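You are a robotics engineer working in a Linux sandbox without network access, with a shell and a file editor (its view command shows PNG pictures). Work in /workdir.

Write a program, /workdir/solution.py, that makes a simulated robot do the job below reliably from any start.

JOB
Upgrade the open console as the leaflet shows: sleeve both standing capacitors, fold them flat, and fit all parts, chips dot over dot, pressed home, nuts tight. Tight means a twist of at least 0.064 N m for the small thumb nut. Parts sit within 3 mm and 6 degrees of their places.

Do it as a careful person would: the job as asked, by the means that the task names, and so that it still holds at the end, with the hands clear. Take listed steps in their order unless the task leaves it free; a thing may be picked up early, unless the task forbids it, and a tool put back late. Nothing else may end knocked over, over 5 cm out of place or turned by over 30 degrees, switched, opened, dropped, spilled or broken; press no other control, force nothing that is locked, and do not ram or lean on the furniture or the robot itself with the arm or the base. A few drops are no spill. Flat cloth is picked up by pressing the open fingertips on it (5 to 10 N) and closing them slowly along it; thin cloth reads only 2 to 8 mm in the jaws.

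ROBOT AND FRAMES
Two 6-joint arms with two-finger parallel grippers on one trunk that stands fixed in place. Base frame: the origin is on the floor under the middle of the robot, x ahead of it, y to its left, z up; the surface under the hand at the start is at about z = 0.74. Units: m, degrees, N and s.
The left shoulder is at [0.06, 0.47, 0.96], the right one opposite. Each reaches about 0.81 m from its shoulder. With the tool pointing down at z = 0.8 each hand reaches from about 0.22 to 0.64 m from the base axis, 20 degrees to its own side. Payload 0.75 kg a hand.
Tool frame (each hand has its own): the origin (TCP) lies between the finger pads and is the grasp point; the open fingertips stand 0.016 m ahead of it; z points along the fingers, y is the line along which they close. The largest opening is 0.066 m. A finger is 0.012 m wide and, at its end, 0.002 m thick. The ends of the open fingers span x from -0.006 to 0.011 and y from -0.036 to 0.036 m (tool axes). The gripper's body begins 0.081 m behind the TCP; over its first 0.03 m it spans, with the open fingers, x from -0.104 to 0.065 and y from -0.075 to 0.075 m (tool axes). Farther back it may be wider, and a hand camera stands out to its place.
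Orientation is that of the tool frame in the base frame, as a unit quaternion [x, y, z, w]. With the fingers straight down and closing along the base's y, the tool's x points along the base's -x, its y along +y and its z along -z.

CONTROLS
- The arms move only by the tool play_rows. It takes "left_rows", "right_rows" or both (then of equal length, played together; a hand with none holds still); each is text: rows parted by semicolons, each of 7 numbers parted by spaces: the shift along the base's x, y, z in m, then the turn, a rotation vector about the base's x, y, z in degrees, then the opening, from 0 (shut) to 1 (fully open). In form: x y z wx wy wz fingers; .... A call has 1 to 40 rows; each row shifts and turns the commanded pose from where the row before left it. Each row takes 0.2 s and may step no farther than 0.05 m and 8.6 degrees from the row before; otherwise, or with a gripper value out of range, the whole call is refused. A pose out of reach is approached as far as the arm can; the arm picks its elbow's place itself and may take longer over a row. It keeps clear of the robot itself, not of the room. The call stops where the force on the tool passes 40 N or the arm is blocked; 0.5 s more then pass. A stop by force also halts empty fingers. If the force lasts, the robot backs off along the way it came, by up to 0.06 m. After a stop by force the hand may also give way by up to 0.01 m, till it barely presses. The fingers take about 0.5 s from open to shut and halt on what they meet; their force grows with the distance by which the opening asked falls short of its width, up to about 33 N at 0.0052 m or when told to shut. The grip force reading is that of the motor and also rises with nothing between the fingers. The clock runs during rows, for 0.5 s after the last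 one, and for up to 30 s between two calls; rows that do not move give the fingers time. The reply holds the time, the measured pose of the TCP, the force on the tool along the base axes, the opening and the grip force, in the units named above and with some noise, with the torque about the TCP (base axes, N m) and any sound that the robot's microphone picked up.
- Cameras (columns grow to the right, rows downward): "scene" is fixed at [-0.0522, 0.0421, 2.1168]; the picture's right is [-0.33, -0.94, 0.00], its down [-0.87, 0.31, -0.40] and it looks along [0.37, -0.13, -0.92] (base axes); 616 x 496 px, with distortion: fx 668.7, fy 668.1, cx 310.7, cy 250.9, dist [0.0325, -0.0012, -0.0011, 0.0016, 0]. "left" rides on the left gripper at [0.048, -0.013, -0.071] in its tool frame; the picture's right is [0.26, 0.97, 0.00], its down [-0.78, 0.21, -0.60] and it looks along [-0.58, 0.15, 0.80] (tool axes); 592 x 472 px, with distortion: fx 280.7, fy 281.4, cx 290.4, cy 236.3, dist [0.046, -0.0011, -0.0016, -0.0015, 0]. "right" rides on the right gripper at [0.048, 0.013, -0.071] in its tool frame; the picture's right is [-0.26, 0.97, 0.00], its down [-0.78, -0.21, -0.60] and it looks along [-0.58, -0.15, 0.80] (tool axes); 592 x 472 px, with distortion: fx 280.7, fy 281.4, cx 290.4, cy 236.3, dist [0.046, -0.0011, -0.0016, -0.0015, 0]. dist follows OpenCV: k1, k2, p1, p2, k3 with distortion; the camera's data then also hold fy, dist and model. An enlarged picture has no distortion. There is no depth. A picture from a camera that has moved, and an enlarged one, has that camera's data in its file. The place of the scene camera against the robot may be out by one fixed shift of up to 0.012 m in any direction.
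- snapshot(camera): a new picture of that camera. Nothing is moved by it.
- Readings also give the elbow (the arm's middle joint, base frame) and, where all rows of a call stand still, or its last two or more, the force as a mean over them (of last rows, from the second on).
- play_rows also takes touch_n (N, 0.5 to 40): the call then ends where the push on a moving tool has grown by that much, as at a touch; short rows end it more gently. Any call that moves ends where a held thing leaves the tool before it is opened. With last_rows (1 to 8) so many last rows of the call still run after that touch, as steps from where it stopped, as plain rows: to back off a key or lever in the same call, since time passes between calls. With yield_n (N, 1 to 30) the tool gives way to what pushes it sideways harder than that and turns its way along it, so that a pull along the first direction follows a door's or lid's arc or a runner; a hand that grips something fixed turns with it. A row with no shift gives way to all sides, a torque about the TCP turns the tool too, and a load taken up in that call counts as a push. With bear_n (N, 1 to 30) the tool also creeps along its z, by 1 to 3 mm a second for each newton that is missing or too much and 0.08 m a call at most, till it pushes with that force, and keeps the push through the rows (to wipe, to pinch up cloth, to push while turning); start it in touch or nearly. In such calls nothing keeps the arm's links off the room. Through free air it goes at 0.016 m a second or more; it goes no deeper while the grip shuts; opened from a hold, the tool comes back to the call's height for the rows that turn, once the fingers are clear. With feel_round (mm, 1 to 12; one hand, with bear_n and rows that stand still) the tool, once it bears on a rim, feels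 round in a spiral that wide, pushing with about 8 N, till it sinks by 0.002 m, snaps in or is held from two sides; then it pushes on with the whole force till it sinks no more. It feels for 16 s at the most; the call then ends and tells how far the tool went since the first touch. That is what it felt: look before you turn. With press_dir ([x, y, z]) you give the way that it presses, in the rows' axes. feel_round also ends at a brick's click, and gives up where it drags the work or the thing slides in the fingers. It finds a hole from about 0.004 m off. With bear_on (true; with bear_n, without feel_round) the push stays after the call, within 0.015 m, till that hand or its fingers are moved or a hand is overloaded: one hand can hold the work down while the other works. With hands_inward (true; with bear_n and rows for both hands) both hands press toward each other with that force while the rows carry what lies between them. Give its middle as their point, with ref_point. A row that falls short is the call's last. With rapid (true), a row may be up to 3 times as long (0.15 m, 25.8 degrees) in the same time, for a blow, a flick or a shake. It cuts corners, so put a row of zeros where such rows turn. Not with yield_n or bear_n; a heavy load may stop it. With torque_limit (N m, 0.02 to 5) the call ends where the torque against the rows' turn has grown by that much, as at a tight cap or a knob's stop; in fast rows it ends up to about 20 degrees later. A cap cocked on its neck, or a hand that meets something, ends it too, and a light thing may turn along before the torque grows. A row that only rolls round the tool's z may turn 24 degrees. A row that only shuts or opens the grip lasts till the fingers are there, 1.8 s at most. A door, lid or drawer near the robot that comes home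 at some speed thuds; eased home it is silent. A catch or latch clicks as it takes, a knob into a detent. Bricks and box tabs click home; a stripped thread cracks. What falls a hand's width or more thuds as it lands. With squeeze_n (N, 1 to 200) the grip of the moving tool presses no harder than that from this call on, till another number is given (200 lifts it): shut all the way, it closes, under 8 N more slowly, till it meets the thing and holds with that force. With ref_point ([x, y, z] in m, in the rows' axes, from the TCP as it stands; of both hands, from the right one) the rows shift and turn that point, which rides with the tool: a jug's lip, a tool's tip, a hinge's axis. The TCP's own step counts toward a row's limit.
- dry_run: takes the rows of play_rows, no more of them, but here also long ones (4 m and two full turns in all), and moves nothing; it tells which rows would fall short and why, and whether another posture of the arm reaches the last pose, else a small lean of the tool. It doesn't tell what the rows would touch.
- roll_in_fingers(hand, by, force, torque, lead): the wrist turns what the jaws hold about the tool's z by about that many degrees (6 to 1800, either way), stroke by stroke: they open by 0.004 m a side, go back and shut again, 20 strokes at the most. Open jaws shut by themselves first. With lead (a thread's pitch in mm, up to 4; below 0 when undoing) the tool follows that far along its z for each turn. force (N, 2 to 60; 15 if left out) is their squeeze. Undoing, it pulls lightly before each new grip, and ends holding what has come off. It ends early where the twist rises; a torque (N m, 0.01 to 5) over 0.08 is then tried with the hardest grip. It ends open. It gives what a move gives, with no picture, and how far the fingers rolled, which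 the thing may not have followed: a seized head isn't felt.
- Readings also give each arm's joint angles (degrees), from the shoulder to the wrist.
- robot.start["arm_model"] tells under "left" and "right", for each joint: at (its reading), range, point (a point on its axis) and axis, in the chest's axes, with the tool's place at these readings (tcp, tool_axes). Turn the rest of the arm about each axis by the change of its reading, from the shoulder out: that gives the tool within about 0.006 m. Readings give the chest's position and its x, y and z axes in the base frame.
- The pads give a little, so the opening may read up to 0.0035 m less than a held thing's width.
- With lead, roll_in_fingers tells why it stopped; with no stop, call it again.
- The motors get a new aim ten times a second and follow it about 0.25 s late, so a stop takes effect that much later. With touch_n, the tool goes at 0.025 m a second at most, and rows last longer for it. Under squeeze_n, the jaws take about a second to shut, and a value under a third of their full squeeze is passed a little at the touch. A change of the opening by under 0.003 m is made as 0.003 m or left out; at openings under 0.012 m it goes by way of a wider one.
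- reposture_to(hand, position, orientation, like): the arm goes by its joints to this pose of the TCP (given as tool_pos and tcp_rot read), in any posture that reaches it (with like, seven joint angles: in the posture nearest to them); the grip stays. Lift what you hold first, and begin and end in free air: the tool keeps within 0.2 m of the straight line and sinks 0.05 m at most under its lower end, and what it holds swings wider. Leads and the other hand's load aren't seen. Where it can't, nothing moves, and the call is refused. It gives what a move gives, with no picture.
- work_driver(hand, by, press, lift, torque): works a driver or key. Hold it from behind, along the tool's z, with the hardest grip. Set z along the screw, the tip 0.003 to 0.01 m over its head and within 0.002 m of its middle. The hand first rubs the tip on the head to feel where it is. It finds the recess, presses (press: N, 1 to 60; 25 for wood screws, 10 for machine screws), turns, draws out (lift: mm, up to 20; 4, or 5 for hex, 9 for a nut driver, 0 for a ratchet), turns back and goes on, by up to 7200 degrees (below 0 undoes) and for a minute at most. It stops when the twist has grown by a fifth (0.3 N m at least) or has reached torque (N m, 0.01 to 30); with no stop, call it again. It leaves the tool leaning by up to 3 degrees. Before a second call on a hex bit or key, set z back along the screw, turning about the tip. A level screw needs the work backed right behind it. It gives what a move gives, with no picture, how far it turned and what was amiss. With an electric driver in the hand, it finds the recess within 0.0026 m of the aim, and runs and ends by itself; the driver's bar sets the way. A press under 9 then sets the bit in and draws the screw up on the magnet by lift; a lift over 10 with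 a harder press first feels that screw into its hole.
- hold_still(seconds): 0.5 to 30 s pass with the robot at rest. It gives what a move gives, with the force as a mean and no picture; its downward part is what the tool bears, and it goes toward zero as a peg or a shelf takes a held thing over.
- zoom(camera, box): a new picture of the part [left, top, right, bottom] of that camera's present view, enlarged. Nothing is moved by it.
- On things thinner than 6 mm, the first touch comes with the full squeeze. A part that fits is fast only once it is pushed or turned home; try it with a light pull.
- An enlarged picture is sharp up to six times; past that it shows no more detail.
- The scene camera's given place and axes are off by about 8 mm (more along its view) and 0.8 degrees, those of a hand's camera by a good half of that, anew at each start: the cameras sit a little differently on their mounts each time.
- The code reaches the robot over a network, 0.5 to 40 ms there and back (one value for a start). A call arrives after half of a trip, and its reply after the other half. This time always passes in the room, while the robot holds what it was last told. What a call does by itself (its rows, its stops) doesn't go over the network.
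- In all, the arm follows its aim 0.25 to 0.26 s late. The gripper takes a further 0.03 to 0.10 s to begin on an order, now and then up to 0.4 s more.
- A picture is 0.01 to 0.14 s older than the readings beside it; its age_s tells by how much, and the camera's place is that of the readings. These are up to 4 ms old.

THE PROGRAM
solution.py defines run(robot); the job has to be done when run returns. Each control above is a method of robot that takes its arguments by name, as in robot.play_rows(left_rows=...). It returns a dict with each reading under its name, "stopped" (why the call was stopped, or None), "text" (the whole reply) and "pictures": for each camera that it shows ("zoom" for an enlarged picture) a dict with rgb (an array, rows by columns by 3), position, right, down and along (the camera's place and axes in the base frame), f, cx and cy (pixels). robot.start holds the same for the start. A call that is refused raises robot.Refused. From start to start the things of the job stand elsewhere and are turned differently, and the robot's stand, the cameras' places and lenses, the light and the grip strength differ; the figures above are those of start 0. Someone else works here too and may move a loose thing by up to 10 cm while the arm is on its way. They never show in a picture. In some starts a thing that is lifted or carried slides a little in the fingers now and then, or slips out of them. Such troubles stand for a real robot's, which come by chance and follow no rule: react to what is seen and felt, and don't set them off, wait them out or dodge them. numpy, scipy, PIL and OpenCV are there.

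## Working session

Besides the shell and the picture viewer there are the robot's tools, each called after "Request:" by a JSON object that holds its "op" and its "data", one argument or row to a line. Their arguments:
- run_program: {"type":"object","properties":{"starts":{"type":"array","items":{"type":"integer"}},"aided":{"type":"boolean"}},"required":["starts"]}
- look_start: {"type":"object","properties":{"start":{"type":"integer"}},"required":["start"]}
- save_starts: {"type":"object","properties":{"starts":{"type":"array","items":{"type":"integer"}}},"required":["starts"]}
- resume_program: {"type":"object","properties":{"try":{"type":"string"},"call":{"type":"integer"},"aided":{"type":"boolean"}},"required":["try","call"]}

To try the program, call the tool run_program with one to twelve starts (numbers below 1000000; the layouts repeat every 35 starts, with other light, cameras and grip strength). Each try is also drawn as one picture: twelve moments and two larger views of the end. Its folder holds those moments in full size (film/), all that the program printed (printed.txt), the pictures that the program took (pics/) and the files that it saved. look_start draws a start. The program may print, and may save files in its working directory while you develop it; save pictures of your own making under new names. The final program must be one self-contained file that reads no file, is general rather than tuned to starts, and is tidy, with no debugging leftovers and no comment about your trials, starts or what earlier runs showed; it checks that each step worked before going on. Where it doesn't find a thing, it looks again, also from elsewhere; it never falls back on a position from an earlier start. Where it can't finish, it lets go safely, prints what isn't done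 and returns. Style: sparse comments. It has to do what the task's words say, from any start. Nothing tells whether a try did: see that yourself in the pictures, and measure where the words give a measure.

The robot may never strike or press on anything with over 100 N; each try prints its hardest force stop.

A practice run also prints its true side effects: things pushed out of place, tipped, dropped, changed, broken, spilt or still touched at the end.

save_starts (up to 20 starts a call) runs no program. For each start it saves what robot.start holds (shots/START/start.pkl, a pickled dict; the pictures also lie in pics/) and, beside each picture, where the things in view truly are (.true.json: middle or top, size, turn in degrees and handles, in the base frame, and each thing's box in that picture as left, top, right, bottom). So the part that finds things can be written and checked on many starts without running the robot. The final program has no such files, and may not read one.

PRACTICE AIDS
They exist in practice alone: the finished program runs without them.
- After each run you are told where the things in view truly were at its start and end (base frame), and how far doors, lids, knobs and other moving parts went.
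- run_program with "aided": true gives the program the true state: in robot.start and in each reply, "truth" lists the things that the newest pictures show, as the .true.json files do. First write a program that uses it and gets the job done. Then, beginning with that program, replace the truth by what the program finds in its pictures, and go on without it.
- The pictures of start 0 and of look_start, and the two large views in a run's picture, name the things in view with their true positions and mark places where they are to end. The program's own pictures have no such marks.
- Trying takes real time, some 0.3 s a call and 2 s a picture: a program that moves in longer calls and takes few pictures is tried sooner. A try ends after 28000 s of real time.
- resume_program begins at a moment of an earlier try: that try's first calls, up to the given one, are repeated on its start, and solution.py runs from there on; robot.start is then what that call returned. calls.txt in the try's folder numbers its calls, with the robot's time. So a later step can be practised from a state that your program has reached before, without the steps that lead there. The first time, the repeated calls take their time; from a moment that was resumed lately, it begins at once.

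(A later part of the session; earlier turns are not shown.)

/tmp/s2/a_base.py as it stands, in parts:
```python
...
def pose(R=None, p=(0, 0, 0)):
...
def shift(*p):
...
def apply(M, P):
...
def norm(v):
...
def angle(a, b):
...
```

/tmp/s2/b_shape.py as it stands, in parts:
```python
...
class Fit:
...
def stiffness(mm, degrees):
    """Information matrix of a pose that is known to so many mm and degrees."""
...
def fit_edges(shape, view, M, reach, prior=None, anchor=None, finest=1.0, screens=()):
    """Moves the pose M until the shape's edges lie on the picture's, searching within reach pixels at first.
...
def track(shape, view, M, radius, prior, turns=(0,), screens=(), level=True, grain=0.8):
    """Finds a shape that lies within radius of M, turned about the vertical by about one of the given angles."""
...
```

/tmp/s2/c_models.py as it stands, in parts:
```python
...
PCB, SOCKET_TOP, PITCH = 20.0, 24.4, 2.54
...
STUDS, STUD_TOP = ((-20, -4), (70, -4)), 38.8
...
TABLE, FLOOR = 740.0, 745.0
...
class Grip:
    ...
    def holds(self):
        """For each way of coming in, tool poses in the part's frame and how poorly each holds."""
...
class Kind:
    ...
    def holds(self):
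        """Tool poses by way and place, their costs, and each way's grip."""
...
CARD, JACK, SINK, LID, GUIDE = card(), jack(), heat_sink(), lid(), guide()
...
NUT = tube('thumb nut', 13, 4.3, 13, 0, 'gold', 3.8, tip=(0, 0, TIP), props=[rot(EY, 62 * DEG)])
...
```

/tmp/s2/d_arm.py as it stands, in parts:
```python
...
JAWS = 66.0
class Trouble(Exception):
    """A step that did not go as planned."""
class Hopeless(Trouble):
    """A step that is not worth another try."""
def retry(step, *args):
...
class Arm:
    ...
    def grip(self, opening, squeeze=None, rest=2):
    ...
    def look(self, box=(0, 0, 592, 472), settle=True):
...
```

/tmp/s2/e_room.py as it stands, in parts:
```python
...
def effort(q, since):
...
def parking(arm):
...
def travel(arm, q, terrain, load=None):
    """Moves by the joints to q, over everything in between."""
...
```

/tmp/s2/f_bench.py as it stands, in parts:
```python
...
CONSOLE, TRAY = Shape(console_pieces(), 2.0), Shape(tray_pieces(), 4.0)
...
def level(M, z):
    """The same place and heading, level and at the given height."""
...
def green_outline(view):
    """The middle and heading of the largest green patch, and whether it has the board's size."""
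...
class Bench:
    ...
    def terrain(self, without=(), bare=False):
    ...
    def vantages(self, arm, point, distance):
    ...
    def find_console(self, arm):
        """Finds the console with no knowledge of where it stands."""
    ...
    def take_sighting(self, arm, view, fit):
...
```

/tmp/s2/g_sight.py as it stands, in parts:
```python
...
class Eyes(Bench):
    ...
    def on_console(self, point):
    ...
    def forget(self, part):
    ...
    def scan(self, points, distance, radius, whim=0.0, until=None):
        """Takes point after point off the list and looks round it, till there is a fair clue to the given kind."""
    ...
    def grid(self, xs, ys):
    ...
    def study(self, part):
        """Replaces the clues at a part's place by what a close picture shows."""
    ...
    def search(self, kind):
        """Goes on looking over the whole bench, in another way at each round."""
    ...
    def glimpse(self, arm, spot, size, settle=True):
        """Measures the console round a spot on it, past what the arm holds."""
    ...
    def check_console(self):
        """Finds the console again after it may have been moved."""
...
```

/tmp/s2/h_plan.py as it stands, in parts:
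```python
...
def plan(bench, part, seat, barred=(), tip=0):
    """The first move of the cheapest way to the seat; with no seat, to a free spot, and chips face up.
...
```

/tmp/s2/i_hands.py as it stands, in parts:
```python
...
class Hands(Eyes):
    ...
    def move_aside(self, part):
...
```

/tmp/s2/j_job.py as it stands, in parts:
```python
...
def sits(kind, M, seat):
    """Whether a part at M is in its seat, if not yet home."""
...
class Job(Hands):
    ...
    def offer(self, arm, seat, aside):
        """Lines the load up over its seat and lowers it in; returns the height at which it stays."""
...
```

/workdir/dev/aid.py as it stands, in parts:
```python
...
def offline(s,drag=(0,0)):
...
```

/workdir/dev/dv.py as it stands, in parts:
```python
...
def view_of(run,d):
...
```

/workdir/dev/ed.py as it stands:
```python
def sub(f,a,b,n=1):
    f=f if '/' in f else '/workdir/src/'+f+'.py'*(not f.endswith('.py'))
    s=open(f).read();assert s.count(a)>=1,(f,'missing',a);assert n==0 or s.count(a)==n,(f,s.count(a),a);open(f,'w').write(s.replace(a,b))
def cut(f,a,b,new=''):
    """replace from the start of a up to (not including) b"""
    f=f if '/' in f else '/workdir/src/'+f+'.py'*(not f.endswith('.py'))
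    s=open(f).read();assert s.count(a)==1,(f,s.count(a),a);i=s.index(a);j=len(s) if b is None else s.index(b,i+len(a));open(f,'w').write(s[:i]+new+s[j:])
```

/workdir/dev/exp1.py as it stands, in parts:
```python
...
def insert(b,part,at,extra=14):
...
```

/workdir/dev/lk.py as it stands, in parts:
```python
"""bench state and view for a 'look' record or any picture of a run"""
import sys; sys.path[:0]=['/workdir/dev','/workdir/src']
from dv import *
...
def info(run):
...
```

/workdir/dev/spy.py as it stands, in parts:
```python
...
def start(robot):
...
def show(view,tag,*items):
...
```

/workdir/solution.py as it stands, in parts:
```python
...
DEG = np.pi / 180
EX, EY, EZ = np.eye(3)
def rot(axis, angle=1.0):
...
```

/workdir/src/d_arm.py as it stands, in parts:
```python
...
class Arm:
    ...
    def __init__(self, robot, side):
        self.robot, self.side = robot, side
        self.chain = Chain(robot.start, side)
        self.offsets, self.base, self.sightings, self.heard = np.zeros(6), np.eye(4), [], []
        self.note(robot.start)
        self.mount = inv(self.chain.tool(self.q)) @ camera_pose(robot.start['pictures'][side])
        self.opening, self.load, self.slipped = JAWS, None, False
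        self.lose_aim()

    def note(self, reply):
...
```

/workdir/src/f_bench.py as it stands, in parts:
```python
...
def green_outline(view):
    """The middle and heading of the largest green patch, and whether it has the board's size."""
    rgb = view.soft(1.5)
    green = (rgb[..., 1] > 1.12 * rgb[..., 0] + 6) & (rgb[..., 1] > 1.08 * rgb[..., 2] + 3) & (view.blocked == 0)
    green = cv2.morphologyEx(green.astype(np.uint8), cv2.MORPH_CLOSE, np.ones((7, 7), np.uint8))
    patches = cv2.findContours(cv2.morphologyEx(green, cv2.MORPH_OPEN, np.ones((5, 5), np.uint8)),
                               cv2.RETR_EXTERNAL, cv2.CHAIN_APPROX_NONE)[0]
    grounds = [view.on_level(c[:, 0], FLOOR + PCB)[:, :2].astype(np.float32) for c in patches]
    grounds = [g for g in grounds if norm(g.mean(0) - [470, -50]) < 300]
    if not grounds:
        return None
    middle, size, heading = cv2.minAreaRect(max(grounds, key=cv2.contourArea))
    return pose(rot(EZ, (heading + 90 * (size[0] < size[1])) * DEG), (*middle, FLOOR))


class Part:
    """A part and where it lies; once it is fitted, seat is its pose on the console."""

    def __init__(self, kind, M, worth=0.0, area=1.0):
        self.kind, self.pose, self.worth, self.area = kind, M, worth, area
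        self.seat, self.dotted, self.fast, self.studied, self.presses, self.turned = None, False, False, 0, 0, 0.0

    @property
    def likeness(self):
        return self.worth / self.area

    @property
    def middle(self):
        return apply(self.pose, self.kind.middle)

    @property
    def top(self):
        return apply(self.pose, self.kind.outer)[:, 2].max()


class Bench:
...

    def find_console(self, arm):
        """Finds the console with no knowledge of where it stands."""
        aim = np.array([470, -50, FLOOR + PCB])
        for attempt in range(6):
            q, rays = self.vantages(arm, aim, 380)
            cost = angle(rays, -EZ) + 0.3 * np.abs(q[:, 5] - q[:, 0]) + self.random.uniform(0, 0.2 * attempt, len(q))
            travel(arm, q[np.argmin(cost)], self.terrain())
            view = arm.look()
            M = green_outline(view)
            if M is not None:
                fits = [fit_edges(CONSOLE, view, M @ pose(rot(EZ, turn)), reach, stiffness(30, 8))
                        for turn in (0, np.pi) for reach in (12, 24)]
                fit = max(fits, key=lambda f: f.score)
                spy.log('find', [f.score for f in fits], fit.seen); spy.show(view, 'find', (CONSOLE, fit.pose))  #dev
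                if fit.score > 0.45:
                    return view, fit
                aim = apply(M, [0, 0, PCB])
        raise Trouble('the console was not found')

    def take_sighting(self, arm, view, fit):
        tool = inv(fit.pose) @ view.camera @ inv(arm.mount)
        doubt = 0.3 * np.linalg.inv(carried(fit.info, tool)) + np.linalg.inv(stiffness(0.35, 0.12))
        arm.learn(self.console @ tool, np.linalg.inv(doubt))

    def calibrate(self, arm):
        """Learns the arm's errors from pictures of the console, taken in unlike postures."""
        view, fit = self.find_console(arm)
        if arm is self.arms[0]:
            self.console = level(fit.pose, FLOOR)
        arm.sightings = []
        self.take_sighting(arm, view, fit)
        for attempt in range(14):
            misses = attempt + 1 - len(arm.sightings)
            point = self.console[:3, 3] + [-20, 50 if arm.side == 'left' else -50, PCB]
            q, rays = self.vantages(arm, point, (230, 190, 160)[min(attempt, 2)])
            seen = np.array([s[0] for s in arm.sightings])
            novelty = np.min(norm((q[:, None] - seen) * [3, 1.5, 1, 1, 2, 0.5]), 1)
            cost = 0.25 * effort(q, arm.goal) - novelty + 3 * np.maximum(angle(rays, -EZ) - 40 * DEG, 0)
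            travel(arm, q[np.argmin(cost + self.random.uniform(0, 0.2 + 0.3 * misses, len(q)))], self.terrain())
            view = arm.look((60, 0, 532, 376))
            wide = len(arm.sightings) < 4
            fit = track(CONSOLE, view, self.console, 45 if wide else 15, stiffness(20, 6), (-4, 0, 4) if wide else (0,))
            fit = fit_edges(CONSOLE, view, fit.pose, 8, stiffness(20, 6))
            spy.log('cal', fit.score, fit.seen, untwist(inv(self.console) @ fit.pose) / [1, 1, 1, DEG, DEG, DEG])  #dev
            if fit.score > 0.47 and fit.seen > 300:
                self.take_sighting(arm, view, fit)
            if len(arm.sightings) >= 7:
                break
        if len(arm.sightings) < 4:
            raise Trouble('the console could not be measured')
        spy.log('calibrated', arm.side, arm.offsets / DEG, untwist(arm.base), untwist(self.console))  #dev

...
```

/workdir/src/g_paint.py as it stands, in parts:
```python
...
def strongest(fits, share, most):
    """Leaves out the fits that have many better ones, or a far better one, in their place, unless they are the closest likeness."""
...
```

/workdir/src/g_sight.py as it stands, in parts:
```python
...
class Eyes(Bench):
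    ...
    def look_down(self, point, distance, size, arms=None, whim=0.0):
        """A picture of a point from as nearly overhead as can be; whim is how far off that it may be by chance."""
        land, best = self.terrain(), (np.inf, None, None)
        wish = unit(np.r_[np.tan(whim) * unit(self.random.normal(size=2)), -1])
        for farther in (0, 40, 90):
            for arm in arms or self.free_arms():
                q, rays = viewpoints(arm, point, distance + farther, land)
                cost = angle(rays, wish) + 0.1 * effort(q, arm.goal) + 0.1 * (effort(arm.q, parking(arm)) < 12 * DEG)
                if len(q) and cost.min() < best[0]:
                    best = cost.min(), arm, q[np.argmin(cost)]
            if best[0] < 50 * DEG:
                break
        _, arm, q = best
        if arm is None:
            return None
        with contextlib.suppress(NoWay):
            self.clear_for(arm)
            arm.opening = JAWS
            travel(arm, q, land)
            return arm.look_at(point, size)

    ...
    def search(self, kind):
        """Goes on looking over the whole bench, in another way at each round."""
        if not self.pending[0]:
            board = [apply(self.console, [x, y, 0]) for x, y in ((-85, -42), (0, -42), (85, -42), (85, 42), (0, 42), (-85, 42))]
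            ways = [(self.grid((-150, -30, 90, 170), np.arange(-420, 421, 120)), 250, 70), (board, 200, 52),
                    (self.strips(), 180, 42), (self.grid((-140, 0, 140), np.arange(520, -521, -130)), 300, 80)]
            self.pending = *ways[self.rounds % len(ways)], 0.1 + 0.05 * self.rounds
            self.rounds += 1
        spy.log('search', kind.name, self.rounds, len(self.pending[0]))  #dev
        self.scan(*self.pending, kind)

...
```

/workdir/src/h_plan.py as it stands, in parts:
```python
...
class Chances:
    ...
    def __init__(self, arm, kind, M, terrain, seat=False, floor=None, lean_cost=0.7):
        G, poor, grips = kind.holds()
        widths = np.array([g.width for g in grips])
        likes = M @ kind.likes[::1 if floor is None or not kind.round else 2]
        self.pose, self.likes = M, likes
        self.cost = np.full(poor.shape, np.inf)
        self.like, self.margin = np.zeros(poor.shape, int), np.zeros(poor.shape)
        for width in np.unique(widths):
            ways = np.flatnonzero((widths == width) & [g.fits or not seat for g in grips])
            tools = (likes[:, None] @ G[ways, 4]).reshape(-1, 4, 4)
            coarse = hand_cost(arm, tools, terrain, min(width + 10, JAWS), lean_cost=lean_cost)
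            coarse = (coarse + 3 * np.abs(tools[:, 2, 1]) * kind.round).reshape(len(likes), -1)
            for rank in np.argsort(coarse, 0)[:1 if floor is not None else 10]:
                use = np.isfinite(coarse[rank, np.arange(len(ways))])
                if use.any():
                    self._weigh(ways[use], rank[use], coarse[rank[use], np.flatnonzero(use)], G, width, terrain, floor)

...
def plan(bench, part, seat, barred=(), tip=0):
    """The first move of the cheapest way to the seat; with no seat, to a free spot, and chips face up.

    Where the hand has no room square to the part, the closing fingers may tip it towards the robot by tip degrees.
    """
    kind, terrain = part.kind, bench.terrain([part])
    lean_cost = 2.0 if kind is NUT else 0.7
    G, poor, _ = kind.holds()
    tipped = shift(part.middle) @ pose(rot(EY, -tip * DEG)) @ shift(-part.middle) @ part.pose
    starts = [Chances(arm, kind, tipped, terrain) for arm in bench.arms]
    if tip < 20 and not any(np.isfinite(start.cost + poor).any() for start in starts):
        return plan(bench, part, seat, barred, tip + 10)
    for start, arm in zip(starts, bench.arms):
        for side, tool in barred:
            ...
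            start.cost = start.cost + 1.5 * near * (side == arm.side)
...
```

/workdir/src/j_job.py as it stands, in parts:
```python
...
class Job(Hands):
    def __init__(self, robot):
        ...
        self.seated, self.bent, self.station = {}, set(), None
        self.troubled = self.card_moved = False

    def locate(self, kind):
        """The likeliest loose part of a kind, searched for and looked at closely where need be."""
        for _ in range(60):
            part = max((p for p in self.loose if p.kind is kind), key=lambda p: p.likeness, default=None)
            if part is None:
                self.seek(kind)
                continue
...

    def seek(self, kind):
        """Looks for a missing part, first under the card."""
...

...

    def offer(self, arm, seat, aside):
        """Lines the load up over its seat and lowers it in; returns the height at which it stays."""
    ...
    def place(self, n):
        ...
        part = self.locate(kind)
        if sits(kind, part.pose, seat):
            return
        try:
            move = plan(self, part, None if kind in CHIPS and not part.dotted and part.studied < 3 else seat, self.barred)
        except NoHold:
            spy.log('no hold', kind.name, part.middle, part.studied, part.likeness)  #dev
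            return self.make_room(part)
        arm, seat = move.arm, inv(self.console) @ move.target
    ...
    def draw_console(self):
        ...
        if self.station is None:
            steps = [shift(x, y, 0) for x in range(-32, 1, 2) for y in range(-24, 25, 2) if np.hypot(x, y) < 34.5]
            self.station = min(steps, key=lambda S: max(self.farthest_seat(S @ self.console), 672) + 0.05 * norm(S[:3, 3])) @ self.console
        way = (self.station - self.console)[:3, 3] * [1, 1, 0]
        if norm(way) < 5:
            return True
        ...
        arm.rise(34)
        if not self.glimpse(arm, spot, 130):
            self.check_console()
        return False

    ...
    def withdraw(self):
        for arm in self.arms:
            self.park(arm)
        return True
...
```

```bash
cd /workdir; python3 - <<'EOF'
import sys; sys.path.insert(0,'/workdir/dev')
from ed import *
# B
cut('f_bench',"    def find_console(self, arm):","    def take_sighting(",'''    def find_console(self, arm):
        """Finds the console by its green board or, where the colours are washed out, by its edges alone."""
        guess, prior = shift(470, -50, FLOOR) if self.console is None else self.console, stiffness(30, 8)
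        for attempt in range(6):
            q, rays = self.vantages(arm, apply(guess, [0, 0, PCB]), 380)
            cost = angle(rays, -EZ) + 0.3 * np.abs(q[:, 5] - q[:, 0]) + self.random.uniform(0, 0.2 * attempt, len(q))
            travel(arm, q[np.argmin(cost)], self.terrain())
            view = arm.look()
            fit = console_in(view, [M for M in green_outline(view) for _ in (0,)], prior)
            spy.log('find', fit.score, fit.seen); spy.show(view, 'find', (CONSOLE, fit.pose))  #dev
            if fit.score > 0.45:
                return view, fit
            if fit.score > 0.27:
                guess = level(fit.pose, FLOOR)
        raise Trouble('the console was not found')

''')
sub('f_bench',"""        guess, prior = shift(470, -50, FLOOR) if self.console is None else self.console, stiffness(30, 8)
""","""        guess = shift(470, -50, FLOOR) if self.console is None else self.console
""")
sub('f_bench',"console_in(view, [M for M in green_outline(view) for _ in (0,)], prior)","console_in(view, guess)")
sub('f_bench','''"""Finds the console by its green board or, where the colours are washed out, by its edges alone."""
        guess''','''"""Finds the console wherever it stands."""
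        guess''')
sub('f_bench',"""class Part:""",'''def console_in(view, guess):
    """The console's fit, from its green board or, where the colours are washed out, from its edges near a guess."""
    def best(starts):
        fits = [fit_edges(CONSOLE, view, M @ pose(rot(EZ, turn)), reach, prior) for M in starts for turn in (0, np.pi) for reach in (12, 24)]
        return max(fits, key=lambda f: f.score, default=Fit(guess))

    prior, green = stiffness(30, 8), green_outline(view)
    fit = best([] if green is None else [green])
    if fit.score < 0.5:
        fit = best([fit.pose] + [track(CONSOLE, view, guess, 80, prior, range(first, first + 90, 3)).pose for first in (-45, 45, 135, 225)])
    return fit


class Part:''')
sub('f_bench','''"""The middle and heading of the largest green patch, and whether it has the board's size."""''','''"""The middle and heading of the largest green patch."""''')
sub('f_bench',"""        if arm is self.arms[0]:
            self.console""","""        if not any(other.sightings for other in self.arms if other is not arm):
            self.console""")
sub('f_bench',"""        for arm in self.arms:
            retry(self.calibrate, arm)""","""        for arm in sorted(self.arms, key=lambda arm: arm.dazzled):
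            retry(self.calibrate, arm)""")
sub('d_arm',"""        self.opening, self.load, self.slipped = JAWS, None, False
""","""        self.opening, self.load, self.slipped = JAWS, None, False
        self.dazzled = np.mean(np.min(robot.start['pictures'][side]['rgb'], 2) > 245) > 0.33
""")
sub('g_sight',"cost = angle(rays, wish) + 0.1 * effort(q, arm.goal) + 0.1 * (effort(arm.q, parking(arm)) < 12 * DEG)","cost = angle(rays, wish) + 0.1 * effort(q, arm.goal) + 0.1 * (effort(arm.q, parking(arm)) < 12 * DEG) + 0.6 * arm.dazzled")
# E
sub('g_sight',"""            ways = [(self.grid((-150, -30, 90, 170), np.arange(-420, 421, 120)), 250, 70), (board, 200, 52),
""","""            odd = [clue.middle for clue in sorted(strongest(self.clutter, 0.0, 1), key=lambda clue: -clue.worth)[:4]]
            ways = [(odd, 170, 28), (self.grid((-150, -30, 90, 170), np.arange(-420, 421, 120)), 250, 70), (board, 200, 52),
""")
sub('g_sight',"0.1 + 0.05 * self.rounds","0.05 + 0.05 * self.rounds")
# A
sub('h_plan',"""    G, poor, _ = kind.holds()
    tipped""","""    G, poor, grips = kind.holds()
    if kind is CARD and seat is None:
        # A hold by the edges would also pinch what lies under the card.
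        poor = poor + [[3.0 * (grip.width > 30)] for grip in grips]
    tipped""")
cut('j_job',"    def seek(self, kind):","    def offer(",'''    def uncover(self, card):
        """Moves the card and looks where it lay, since small parts may hide under it."""
        place, self.uncovered = card.middle, self.uncovered + 0.25
        with contextlib.suppress(NoHold):
            self.move_aside(card)
        self.uncovered = np.ceil(self.uncovered)
        self.scan([place], 220, 70)

    def seek(self, kind):
        """Looks for a missing part, first under the card."""
        card = next((p for p in self.loose if p.kind is CARD), None)
        if card and self.uncovered < 1 + (self.rounds > 2):
            self.uncover(card)
        elif self.pending[0] or self.rounds < 7:
            if self.rounds == 4 and not self.pending[0]:
                self.phantoms = []
            self.search(kind)
        else:
            raise Hopeless(f'no {kind.name} was found')

    def make_room(self, part, seat):
        """Looks again at a part that offers no hold, then clears what lies near its seat or near it, and at last distrusts it."""
        if part.studied < 2:
            return self.study(part)
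        for point in (apply(seat, part.kind.middle), part.middle):
            for other in sorted(self.loose, key=lambda p: norm(p.middle - point) - p.kind.radius):
                if other is not part and norm(other.middle - point) < other.kind.radius + part.kind.radius + 14:
                    with contextlib.suppress(NoHold):
                        return self.move_aside(other)
        self.phantoms.append(part)
        self.forget(part)

''')
sub('j_job',"return self.make_room(part)","return self.make_room(part, seat)")
sub('j_job',"""        self.troubled = self.card_moved = False
""","""        self.troubled, self.uncovered, self.drags = False, 0, 0
""")
sub('j_job',"""        if sits(kind, part.pose, seat):
            return
""","""        if sits(kind, part.pose, seat):
            return
        if kind is CARD and self.uncovered < 1 and sum(p.kind is NUT and p.likeness > 0.5 for p in self.loose) < len(STUDS):
            return self.uncover(part)
""")
sub('j_job',"""key=lambda p: p.likeness, default=None)
            if part is None:""","""key=lambda p: p.likeness + self.on_console(p.middle), default=None)
            if part is None:""")
sub('j_job','''"""The likeliest loose part of a kind, searched for and looked at closely where need be."""''','''"""The likeliest loose part of a kind, or one that lies on the console, searched for and studied where need be."""''')
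# H
sub('j_job',"if norm(way) < 5:","if norm(way) < 5 + 4 * self.drags:")
sub('j_job',"np.hypot(x, y) < 34.5","np.hypot(x, y) < 32.5")
sub('j_job',"""        if not self.glimpse(arm, spot, 130):
            self.check_console()
        return False""","""        self.drags += 1
        self.check_console()
        return False""")
EOF
python3 - <<'EOF'
import sys; sys.path[:0]=['/workdir/dev','/workdir/src']
from lk import *
import time,glob,pickle
cams=info('015_start22')[0]
G=pose(rot(EZ,1.85),[483.57,-81.13,745])
for n in (13,35,38,41,53,71):
  for g in (G,shift(470,-50,745)):
    t=time.time();f=console_in(view_of('015_start22',cams[n]),g);print(n,round(f.score,2),np.round(f.pose[:3,3]),round(np.degrees(np.arctan2(f.pose[1,0],f.pose[0,0]))),f'{time.time()-t:.1f}s')
v=[]
for f in glob.glob('/workdir/runs/0[01]*/pics/000_*.png')+glob.glob('/workdir/shots/*/pics/000_*.png'):
    if 'scene' not in f: v.append((round(float(np.mean(cv2.imread(f).min(2)>245)),2),f[9:]))
print(sorted(v)[::-1][:14])
EOF
```

```text
13 0.65 [484. -81. 740.] 106 1.2s
13 0.65 [484. -81. 740.] 106 1.3s
35 0.31 [467. -67. 751.] 107 25.0s
35 0.31 [467. -67. 751.] 107 22.6s
38 0.31 [ 566. -195.  791.] -11 21.0s
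38 0.28 [475.  21. 755.] 108 22.0s
41 0.17 [423. -25. 723.] 14 22.9s
41 0.33 [475. -67. 764.] 107 23.4s
53 0.37 [468. -67. 751.] 107 27.3s
53 0.37 [468. -67. 751.] 107 23.1s
71 0.32 [468. -67. 751.] 107 23.1s
71 0.32 [468. -67. 751.] 107 23.0s
[(0.44, 'shots/22/pics/000_left.png'), (0.44, 'runs/015_start22/pics/000_left.png'), (0.08, 'shots/1/pics/000_left.png'), (0.08, 'runs/015_start1/pics/000_left.png'), (0.08, 'runs/013_start1/pics/000_left.png'), (0.08, 'runs/007_start1/pics/000_left.png'), (0.08, 'runs/005_start1/pics/000_left.png'), (0.07, 'shots/16/pics/000_left.png'), (0.07, 'runs/015_start16/pics/000_left.png'), (0.07, 'runs/014_start16/pics/000_left.png'), (0.07, 'runs/010_start78/pics/000_left.png'), (0.07, 'runs/005_start16/pics/000_left.png'), (0.06, 'shots/8/pics/000_left.png'), (0.06, 'shots/354/pics/000_right.png')]
```

```bash
cd /workdir; sed -i 's/> 245) > 0.33/> 245) > 0.15/' src/d_arm.py; cat src/head.txt src/a_base.py src/c_hand.py src/e_room.py; cat dev/t43.py; ls /tmp/sv/v1
```

```text
"""Upgrades the open console: finds the parts with the hand cameras and fits them in the leaflet's order."""
import contextlib
import functools
import itertools
import re

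import cv2
import numpy as np
from scipy.optimize import linear_sum_assignment, linprog
from scipy.spatial.transform import Rotation
import spy  #dev

cv2.setNumThreads(1)

# Lengths are in millimetres and angles in radians; only the robot's controls use metres and degrees.
DEG = np.pi / 180
EX, EY, EZ = np.eye(3)


def rot(axis, angle=1.0):
    return cv2.Rodrigues(np.asarray(axis, float) * angle)[0]


def rotvec(R):
    return Rotation.from_matrix(R).as_rotvec()


def pose(R=None, p=(0, 0, 0)):
    M = np.eye(4)
    M[:3, 3] = p
    if R is not None:
        M[:3, :3] = R
    return M


def shift(*p):
    return pose(None, np.ravel(p))


def inv(M):
    return pose(M[:3, :3].T, -M[:3, :3].T @ M[:3, 3])


def apply(M, P):
    return np.asarray(P) @ M[:3, :3].T + M[:3, 3]


def twist(x):
    return pose(rot(x[3:]), x[:3])


def untwist(M):
    return np.r_[M[:3, 3], rotvec(M[:3, :3])]


def norm(v):
    return np.linalg.norm(v, axis=-1)


def unit(v):
    return v / (norm(v)[..., None] + 1e-12)


def angle(a, b):
    return np.arccos(np.clip(np.sum(unit(a) * unit(b), -1), -1, 1))


def swing(a, b):
    """The shortest turn that takes direction a to direction b."""
    return rot(unit(np.cross(a, b)), angle(a, b))


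def apart(A, B):
    d = untwist(inv(A) @ B)
    return norm(d[:3]), norm(d[3:])


def blend(A, B, s):
    turn = rot(rotvec(B[:3, :3] @ A[:3, :3].T), s)
    return pose(turn @ A[:3, :3], A[:3, 3] + s * (B[:3, 3] - A[:3, 3]))
from b_shape import *


# ---------------------------------------------------------------- the fingers as their own camera sees them
# Points of the finger on the tool's +y side, with y counted from half the opening.

TIP = 16.0
BLADE = np.array([[8.3, 0, 16], [-1.5, 0, 15.8], [8.3, 1.8, 16], [-1.5, 1.8, 15.8], [18.3, 23.8, -34], [18.3, 5, -34],
                  [-30.1, 7.9, -63], [-30.1, 30, -63]])
KNUCKLE = np.array([[18, 4.5, -34], [18, 24, -34], [23.5, 5.5, -40], [23.5, 30, -40], [28.5, 6.5, -48],
                    [28.5, 36, -48], [30.5, 7, -56], [30.5, 40, -56], [28.5, 8, -71], [28.5, 40, -71],
                    [-30.1, 7.9, -63], [-30.1, 40, -63]])


def both_fingers(points, gap):
    return [(points + [0, gap / 2, 0]) * [1, side, 1] for side in (-1, 1)]


class FingerOutline:
    def __init__(self, gap):
        lines = ((BLADE[1], np.array([-16.7, 4.16, -26]), -EX, 50), (BLADE[0], BLADE[1], EZ, 10),
                 (BLADE[2], BLADE[4], unit(EX + EY + EZ), 50))
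        rows = np.concatenate([np.c_[a + np.linspace(0.05, 0.9, n)[:, None] * (b - a),
                                     np.tile(np.r_[unit(b - a), out], (n, 1))] for a, b, out, n in lines])
        rows[:, 1] += gap / 2
        self.rows = np.r_[rows, rows * np.tile([1, -1, 1], 3)]

    def edges(self, eye, keep=None):
        rows = self.rows if keep is None else self.rows[keep(self.rows[:, :3])]
        ones = np.ones(len(rows))
        return rows[:, :3], rows[:, 3:6], rows[:, 6:], -ones, ones, 30 * ones, np.arange(len(rows))


def block_fingers(view, mount, gap):
    for points in both_fingers(BLADE, gap) + both_fingers(KNUCKLE, gap):
        c = apply(inv(mount), points)
        c[:, 2] = np.maximum(c[:, 2], 4)
        cv2.fillConvexPoly(view.blocked, cv2.convexHull(view.pixel(c).astype(np.int32)), 1)
    view.blocked = cv2.dilate(view.blocked, np.ones((3, 3), np.uint8), iterations=int(2 + view.f / 350))
from d_arm import *


# ---------------------------------------------------------------- room for the hand

def finger_points(levels, step):
    rings = []
    for z in levels:
        d = TIP - z
        lo, hi = (-2 - 0.364 * d, 0.09 * d, z), (8.8 + 0.2 * d + 0.5 * max(d - 50, 0), min(2 + 0.44 * d, 32), z)
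        P = lattice(lo, hi, step)
        rings.append(P[np.any((P <= lo)[:, :2] | (P >= hi)[:, :2], 1)])
    return np.concatenate(rings)


FINGER_END = finger_points((16, 13, 9, 5, 0, -5, -10, -16), 3.2)
FINGER_ROOT = finger_points((-24, -34, -44, -56, -70), 11)
HAND_BODY = np.concatenate([lattice((-38, -75, -111), (38, 75, -79), 16), lattice((-106, -24, -140), (-45, 24, -93), 16),
                            lattice((38, -28, -95), (62, 28, -66), 16), lattice((-42, -42, -240), (42, 42, -130), 45)])


# Heights that mark where the hand may never be, and where it may pass but not stop.
WALL, BERTH = 2000, 1900
PARKED = {'left': (270, 375, 1010), 'right': (280, -450, 1010)}


class NoWay(Trouble):
    """The arm has no free way to a pose."""


class Terrain:
    """Heights over the table, on a grid of one millimetre."""

    ORIGIN, SIZE = np.array([100, -760]), (850, 1460)

    def __init__(self, level):
        self.fine = np.full(self.SIZE, level, np.float32) if np.isscalar(level) else level.copy()
        self._wide = None

    def raise_to(self, points, height):
        hull = cv2.convexHull(np.round((points[:, :2] - self.ORIGIN)[:, ::-1]).astype(np.int32))
        (x0, y0), (x1, y1) = np.maximum(hull.min((0, 1)), 0), np.maximum(hull.max((0, 1)) + 1, 0)
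        patch = self.fine[y0:y1, x0:x1]
        if patch.size:
            np.maximum(patch, cv2.fillConvexPoly(np.zeros_like(patch), hull - [x0, y0], float(height)), out=patch)
        self._wide = None

    def add(self, pieces, M):
        for p in pieces:
            if not p.flat:
                P = apply(M, p.points)
                self.raise_to(P, P[:, 2].max())

    def height(self, P, wide=False):
        if wide and self._wide is None:
            self._wide = cv2.dilate(self.fine, np.ones((17, 17), np.uint8))
        i = np.clip((P[..., 0] - self.ORIGIN[0] + 0.5).astype(int), 0, self.SIZE[0] - 1)
        j = np.clip((P[..., 1] - self.ORIGIN[1] + 0.5).astype(int), 0, self.SIZE[1] - 1)
        return (self._wide if wide else self.fine)[i, j]

    def over(self, tools, points, wide):
        """How high above the terrain the lowest of the points stands, for each tool pose."""
        lowest, points = np.zeros(len(tools)), np.c_[points, np.ones(len(points))].astype(np.float32)
        for k in range(0, len(tools), 200):
            P = points @ np.swapaxes(tools[k:k + 200, :3], 1, 2).astype(np.float32)
            lowest[k:k + 200] = np.min(P[..., 2] - self.height(P, wide), 1)
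        return lowest

    def body_room(self, tools, gap):
        return self.over(tools, np.concatenate([HAND_BODY] + both_fingers(FINGER_ROOT, gap)), True)

    def tip_room(self, tools, gap, wide=False):
        return self.over(tools, np.concatenate(both_fingers(FINGER_END[::3 if wide else 1], gap)), wide)

    def room(self, tools, gap, load=None):
        room = np.minimum(self.body_room(tools, gap), self.tip_room(tools, gap, True))
        return room if load is None else np.minimum(room, self.over(tools, load, True))


def poses(R, p):
    M = np.zeros((len(R), 4, 4))
    M[:, :3, :3], M[:, :3, 3], M[:, 3, 3] = R, p, 1
    return M


def hand_turns(leans, headings=12, rolls=18):
    """Orientations of a hand that points down, or leans by one of the given angles."""
    out = [rot([np.cos(a), np.sin(a), 0], lean * DEG) @ spin(2, np.arange(rolls) * 2 * np.pi / rolls) @ rot(EY, np.pi)
           for lean in leans for a in np.arange(headings if lean else 1) * 2 * np.pi / headings]
    return np.concatenate(out)


def effort(q, since):
    return np.max(np.abs(q - since) * [1.5, 1.5, 1, 1, 1, 1], -1)


def parking(arm):
    return arm.solve(pose(rot(EY, np.pi), PARKED[arm.side]))


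def joint_line(a, b, step):
    return np.linspace(a, b, int(np.max(np.abs(b - a)) / (step * DEG)) + 2)[1:]


def route(start, end, room, terrain):
    """The legs of a way by the joints that lifts and draws in no more than need be, and how much room it lacks."""
    up, home = np.array([0, -1, 0, 0, 1, 0]), np.array([0, -8, 100, 0, 85, 0]) * DEG
    ends, short = room([start, end], terrain), effort(end, start) < 12 * DEG
    needs = min(ends[0] - 2, 10), min(ends.min() - 2, 12) if short else 24, min(ends[1] - 2, 10)
    lands = terrain, terrain if short else Terrain(np.maximum(terrain.fine, FLOOR + 16)), terrain
    best = np.inf, None
    for draw_in, lift in itertools.product((0, 0.3, 0.7), np.array([0, 2.5, 5, 8, 12, 17, 24]) * DEG):
        a, b = (np.clip(x + lift * up, np.minimum(LOWEST, x), np.maximum(HIGHEST, x)) for x in (start, end))
        c, d = (x + draw_in * (home - x) * [0, 1, 1, 0, 1, 0] for x in (a, b))
        stops = start, a, c, d, b, end
        legs = [(x, y, k) for x, y, k in zip(stops, stops[1:], (0, 1, 1, 1, 2)) if np.any(x != y)]
        lack = sum(np.clip(needs[k] - room(joint_line(x, y, 2), lands[k]), 0, 40).sum() for x, y, k in legs)
        if lack < best[0]:
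            best = lack, [(x, y) for x, y, _ in legs]
        if lack == 0:
            break
    return best


def travel(arm, q, terrain, load=None):
    """Moves by the joints to q, over everything in between."""
    def room(qs, land):
        return land.room(np.array([arm.tool_at(x) for x in qs]), max(arm.gap, arm.opening), load)

    def rows(a, b):
        tools = [arm.chain.tool(x) for x in [a, *joint_line(a, b, 3)]]
        steps = np.array([apart(A, B) for A, B in zip(tools, tools[1:])]) / [46, 8 * DEG]
        return [*np.linspace(a, b, int(steps.max() * len(steps)) + 2)[1:], b]

    if not arm.reaches(q, -3.5 * DEG):
        raise Trouble('out of reach')
    terrain = Terrain(np.where(terrain.fine == BERTH, TABLE, terrain.fine))
    if arm.adrift and -10 < room([arm.q], terrain)[0] <= 22:
        arm.rise(34)
    if arm.adrift and room([arm.q], terrain)[0] > 22:
        arm.repose(arm.q)
    lack, legs = route(arm.goal, q, room, terrain)
    if lack > 30:
        out, back = route(arm.goal, parking(arm), room, terrain), route(parking(arm), q, room, terrain)
        spy.log('tight travel', lack, out[0], back[0], room([arm.goal, q], terrain))  #dev
        if out[0] + back[0] + 30 < lack:
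            lack, legs = out[0] + back[0], out[1] + back[1]
    if lack > 400 and room([arm.goal], terrain)[0] > -300:
        raise NoWay('no free way for the arm')
    arm.through([x for leg in legs for x in rows(*leg)] or [q])


def viewpoints(arm, point, distance, terrain):
    """Joint poses that show the point clear of the fingers, and the way that each looks."""
    R = hand_turns((0, 10, 20, 30, 42))
    ray = arm.mount[:3, :3] @ unit(np.array([0, -0.42, 1]))
    tools = poses(R, point - R @ (arm.mount[:3, 3] + distance * ray))
    q = arm.solve(tools)
    good = np.flatnonzero(arm.reaches(q, 2 * DEG) & (np.abs(q[:, 3]) < 70 * DEG))
    good = good[terrain.room(tools[good], JAWS) > 14] if len(good) else good
    return q[good], R[good] @ ray
from mock import *
import spy;spy.log=lambda *a:print(*a) if a[0] in('stroke','stand up','drag','dragged','search','TROUBLE','tight travel') else None
np.set_printoptions(precision=1,suppress=True)
for n in (3,7,12):
    j,R=job_of(n)
    for k in(0,1): R.width=6;j.stand_up(k)
    R.width=19;j.station=None;print(j.draw_console(),j.draw_console());j.station=j.console
    for k in (5,6,7,8): j.count_in(k,next(p for p in j.loose if p.kind is STEPS[k][0]))
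    R.width=13;j.seated[8].turned=1000*DEG;R.tw=.25;j.tighten(8);print(j.seated[8].fast,R.t)
    R.width=0;j.take_in=lambda *a,**k:None;j.clues=[c for c in j.clues if c.kind not in(BOOT,CARD)];j.sort_clues();t=R.t
    if n==3: print(j.persist(j.fit,2),R.t-t,R.n)
015_start21.pkl
015_start21.txt
015_start23.pkl
015_start23.txt
```

```bash
cd /workdir; sleep 570; cat /tmp/sv/v1/*.txt; cat /tmp/b0.txt /tmp/b1.txt | grep -v leaflet | tail
```

```text
014_start11 130s truth 15 right 14
    missed jack block [ 358. -431.  756.] clues []
    weak 
014_start12 116s truth 15 right 15
    weak 
014_start17 108s truth 15 right 15
    weak 
014_start19 133s truth 15 right 15
    weak 
015_start1 116s truth 15 right 15
    weak modulato [519 247 757] up1.00 w800 l0.38; memory c [268  81 748] up0.02 w49 l0.37
015_start10 92s truth 15 right 14
    missed heat sink [320.  83. 752.] clues ['boot chi [306  82 744] up-1.00 w320 l0.87', 'boot chi [306  82 744] up-1.00 w320 l0.87', 'memory c [314  81 744] up1.00 w134 l0.33', 'graphics [304  82 744] up1.00 w148 l0.36', 'graphics [303  83 744] up-1.00 w235 l0.60', 'graphics [303  83 744] up-1.00 w235 l0.60', 'memory c [309  82 744] up-1.00 w207 l0.57', 'graphics [299  83 744] up-1.00 w227 l0.61']
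    weak 
015_start15 127s truth 14 right 13
    missed heat sink [278. -41. 752.] clues ['sleeve [273 -41 744] up-0.00 w135 l0.48', 'sleeve [279 -41 744] up0.00 w115 l0.60', 'memory c [276 -43 744] up1.00 w77 l0.15', 'memory c [276 -39 744] up-1.00 w135 l0.29', 'memory c [276 -39 744] up-1.00 w135 l0.29', 'memory c [275 -44 744] up-1.00 w153 l0.32', 'memory c [275 -44 744] up-1.00 w153 l0.32']
    weak 
015_start16 98s truth 15 right 15
    weak 
015_start18 111s truth 15 right 15
    weak heat sin [544 162 757] up1.00 w306 l0.43
015_start20 198s truth 15 right 14
    missed spacer [ 375. -289.  751.] clues []
    weak 
015_start21 197s truth 15 right 15
    weak 
015_start23 200s truth 15 right 15
    weak jack blo [ 374 -448  753] up1.00 w476 l0.35
015_start24 189s truth 15 right 14
    missed heat sink [280. -40. 752.] clues ['sleeve [283 -36 744] up-0.00 w230 l1.08', 'sleeve [283 -36 744] up-0.00 w230 l1.08', 'memory c [279 -39 744] up1.00 w101 l0.21', 'memory c [279 -38 744] up-1.00 w181 l0.40', 'memory c [279 -38 744] up-1.00 w181 l0.40', 'boot chi [280 -40 744] up-1.00 w136 l0.25', 'memory c [272 -41 748] up0.07 w131 l0.47']
    weak 
015_start3 98s truth 15 right 15
    weak 
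```

```bash
cd /workdir; pkill -f t64.py; cat /tmp/sv/v1/014_start[49].txt; python3 dev/t43.py 2>&1 | cut -c1-160 | tail -40; python3 build.py dev; python3 dev/lint.py; cp -r src old/src_017
```

```text
stand up 6.0
stand up 6.0
drag [-14.  12.   0.] 19.0 [-0.  0. -1.]
dragged [-14.1  12.2   0. ] [-0.5 -0.3  0.2]
Traceback (most recent call last):
  File "/workdir/dev/t43.py", line 7, in <module>
    R.width=19;j.station=None;print(j.draw_console(),j.draw_console());j.station=j.console
                                    ~~~~~~~~~~~~~~^^
  File "/workdir/src/j_job.py", line 363, in draw_console
    self.check_console()
    ~~~~~~~~~~~~~~~~~~^^
  File "/workdir/src/g_sight.py", line 200, in check_console
    self.set_console(self.find_console(arm)[1].pose)
                     ~~~~~~~~~~~~~~~~~^^^^^
  File "/workdir/src/f_bench.py", line 149, in find_console
    raise Trouble('the console was not found')
d_arm.Trouble: the console was not found
dups ['PATIENCE']
undefined y in top
undefined x in top
undefined z in top
undefined at in top
undefined turn in top
undefined self in top
unused ['about_tips']
unread attrs []
unknown self/arm attrs {'WAYS', 'ORIGIN', 'n', 'SIZE'}
longest line 156
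cat: '/tmp/sv/v1/014_start[49].txt': No such file or directory
```

```bash
cd /workdir; sed -i 's/R.width=19;j.station=None;/R.width=19;j.station=None;j.check_console=lambda:True;/' dev/t43.py; python3 dev/t43.py 2>&1 | cut -c1-160 | tail -32; cat > dev/t67.py <<'EOF'
import sys; sys.path[:0]=['/workdir/dev','/workdir/src']
from aid import *
import spy
np.set_printoptions(precision=2,suppress=True)
for s in (15,0,1,3,7,12,20+350,21+350,23+350):
    b=offline(s);b.bumps=[]
    card=[p for p in b.loose if p.kind is CARD]
    if card:
        m=plan(b,card[0],None);print(s,card[0].pose[2,2].round(2),m.width)
EOF
python3 dev/t67.py; free -m
```

```text
stand up 6.0
stand up 6.0
drag [-14.  12.   0.] 19.0 [-0.  0. -1.]
dragged [-14.1  12.2   0. ] [-0.5 -0.3  0.2]
False True
stroke 1000.0000000000001 [ 0.2 -0.9  4.4] 13.0 drift [0. 0. 0.]
stroke 1300.0000000000002 [ 0.1 -1.   4.4] 13.0 drift [0. 0. 0.]
stroke 1600.0000000000002 [ 0.2 -1.   4.4] 13.0 drift [0. 0. 0.]
True 76.0000000000004
search boot chip 1 2
search boot chip 2 32
search boot chip 3 6
search boot chip 4 14
search boot chip 5 27
search boot chip 6 2
search boot chip 7 32
TROUBLE no boot chip was found
False 340.49999999998954 412
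stand up 6.0
stand up 6.0
True True
stroke 1000.0000000000001 [ 0.3 -1.   4.4] 13.0 drift [0. 0. 0.]
stroke 1300.0000000000002 [ 0.3 -0.9  4.4] 13.0 drift [0. 0. 0.]
stroke 1600.0000000000002 [ 0.3 -0.9  4.4] 13.0 drift [0. 0. 0.]
True 64.30000000000027
stand up 6.0
stand up 6.0
True True
stroke 1000.0000000000001 [ 0.3 -1.   4.4] 13.0 drift [0. 0. 0.]
stroke 1300.0000000000002 [ 0.3 -0.9  4.4] 13.0 drift [0. 0. 0.]
stroke 1600.0000000000002 [ 0.3 -0.9  4.4] 13.0 drift [0. 0. 0.]
True 64.30000000000027
plan upgrade card right stage  1.2526674035767464 0.0843956923550499 1.0884527840263445 0.07981892719535208 tip [ 0.   0.  10.9] z [ 0.  0. -1.] y [0. 1. 0.]
15 1.0 20.0
plan upgrade card right stage  1.2667487583914752 0.07363435506091659 1.0884527840263445 0.10466161930421393 tip [ 0.   0.  10.9] z [ 0.  0. -1.] y [-0. -1. -0.]
0 1.0 20.0
plan upgrade card right stage  1.3354590068991687 0.15516084422547766 1.0884527840263445 0.09184537864734664 tip [ 0.   0.  10.9] z [ 0.  0. -1.] y [0. 1. 0.]
1 0.98 20.0
               total        used        free      shared  buff/cache   available
Mem:            3984         400        3133          13         706        3583
Swap:              0           0           0Traceback (most recent call last):
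  File "/workdir/dev/t67.py", line 9, in <module>
    m=plan(b,card[0],None);print(s,card[0].pose[2,2].round(2),m.width)
  File "/workdir/src/h_plan.py", line 158, in plan
    raise NoHold(f'no way to hold the {kind.name}')
h_plan.NoHold: no way to hold the upgrade card
```

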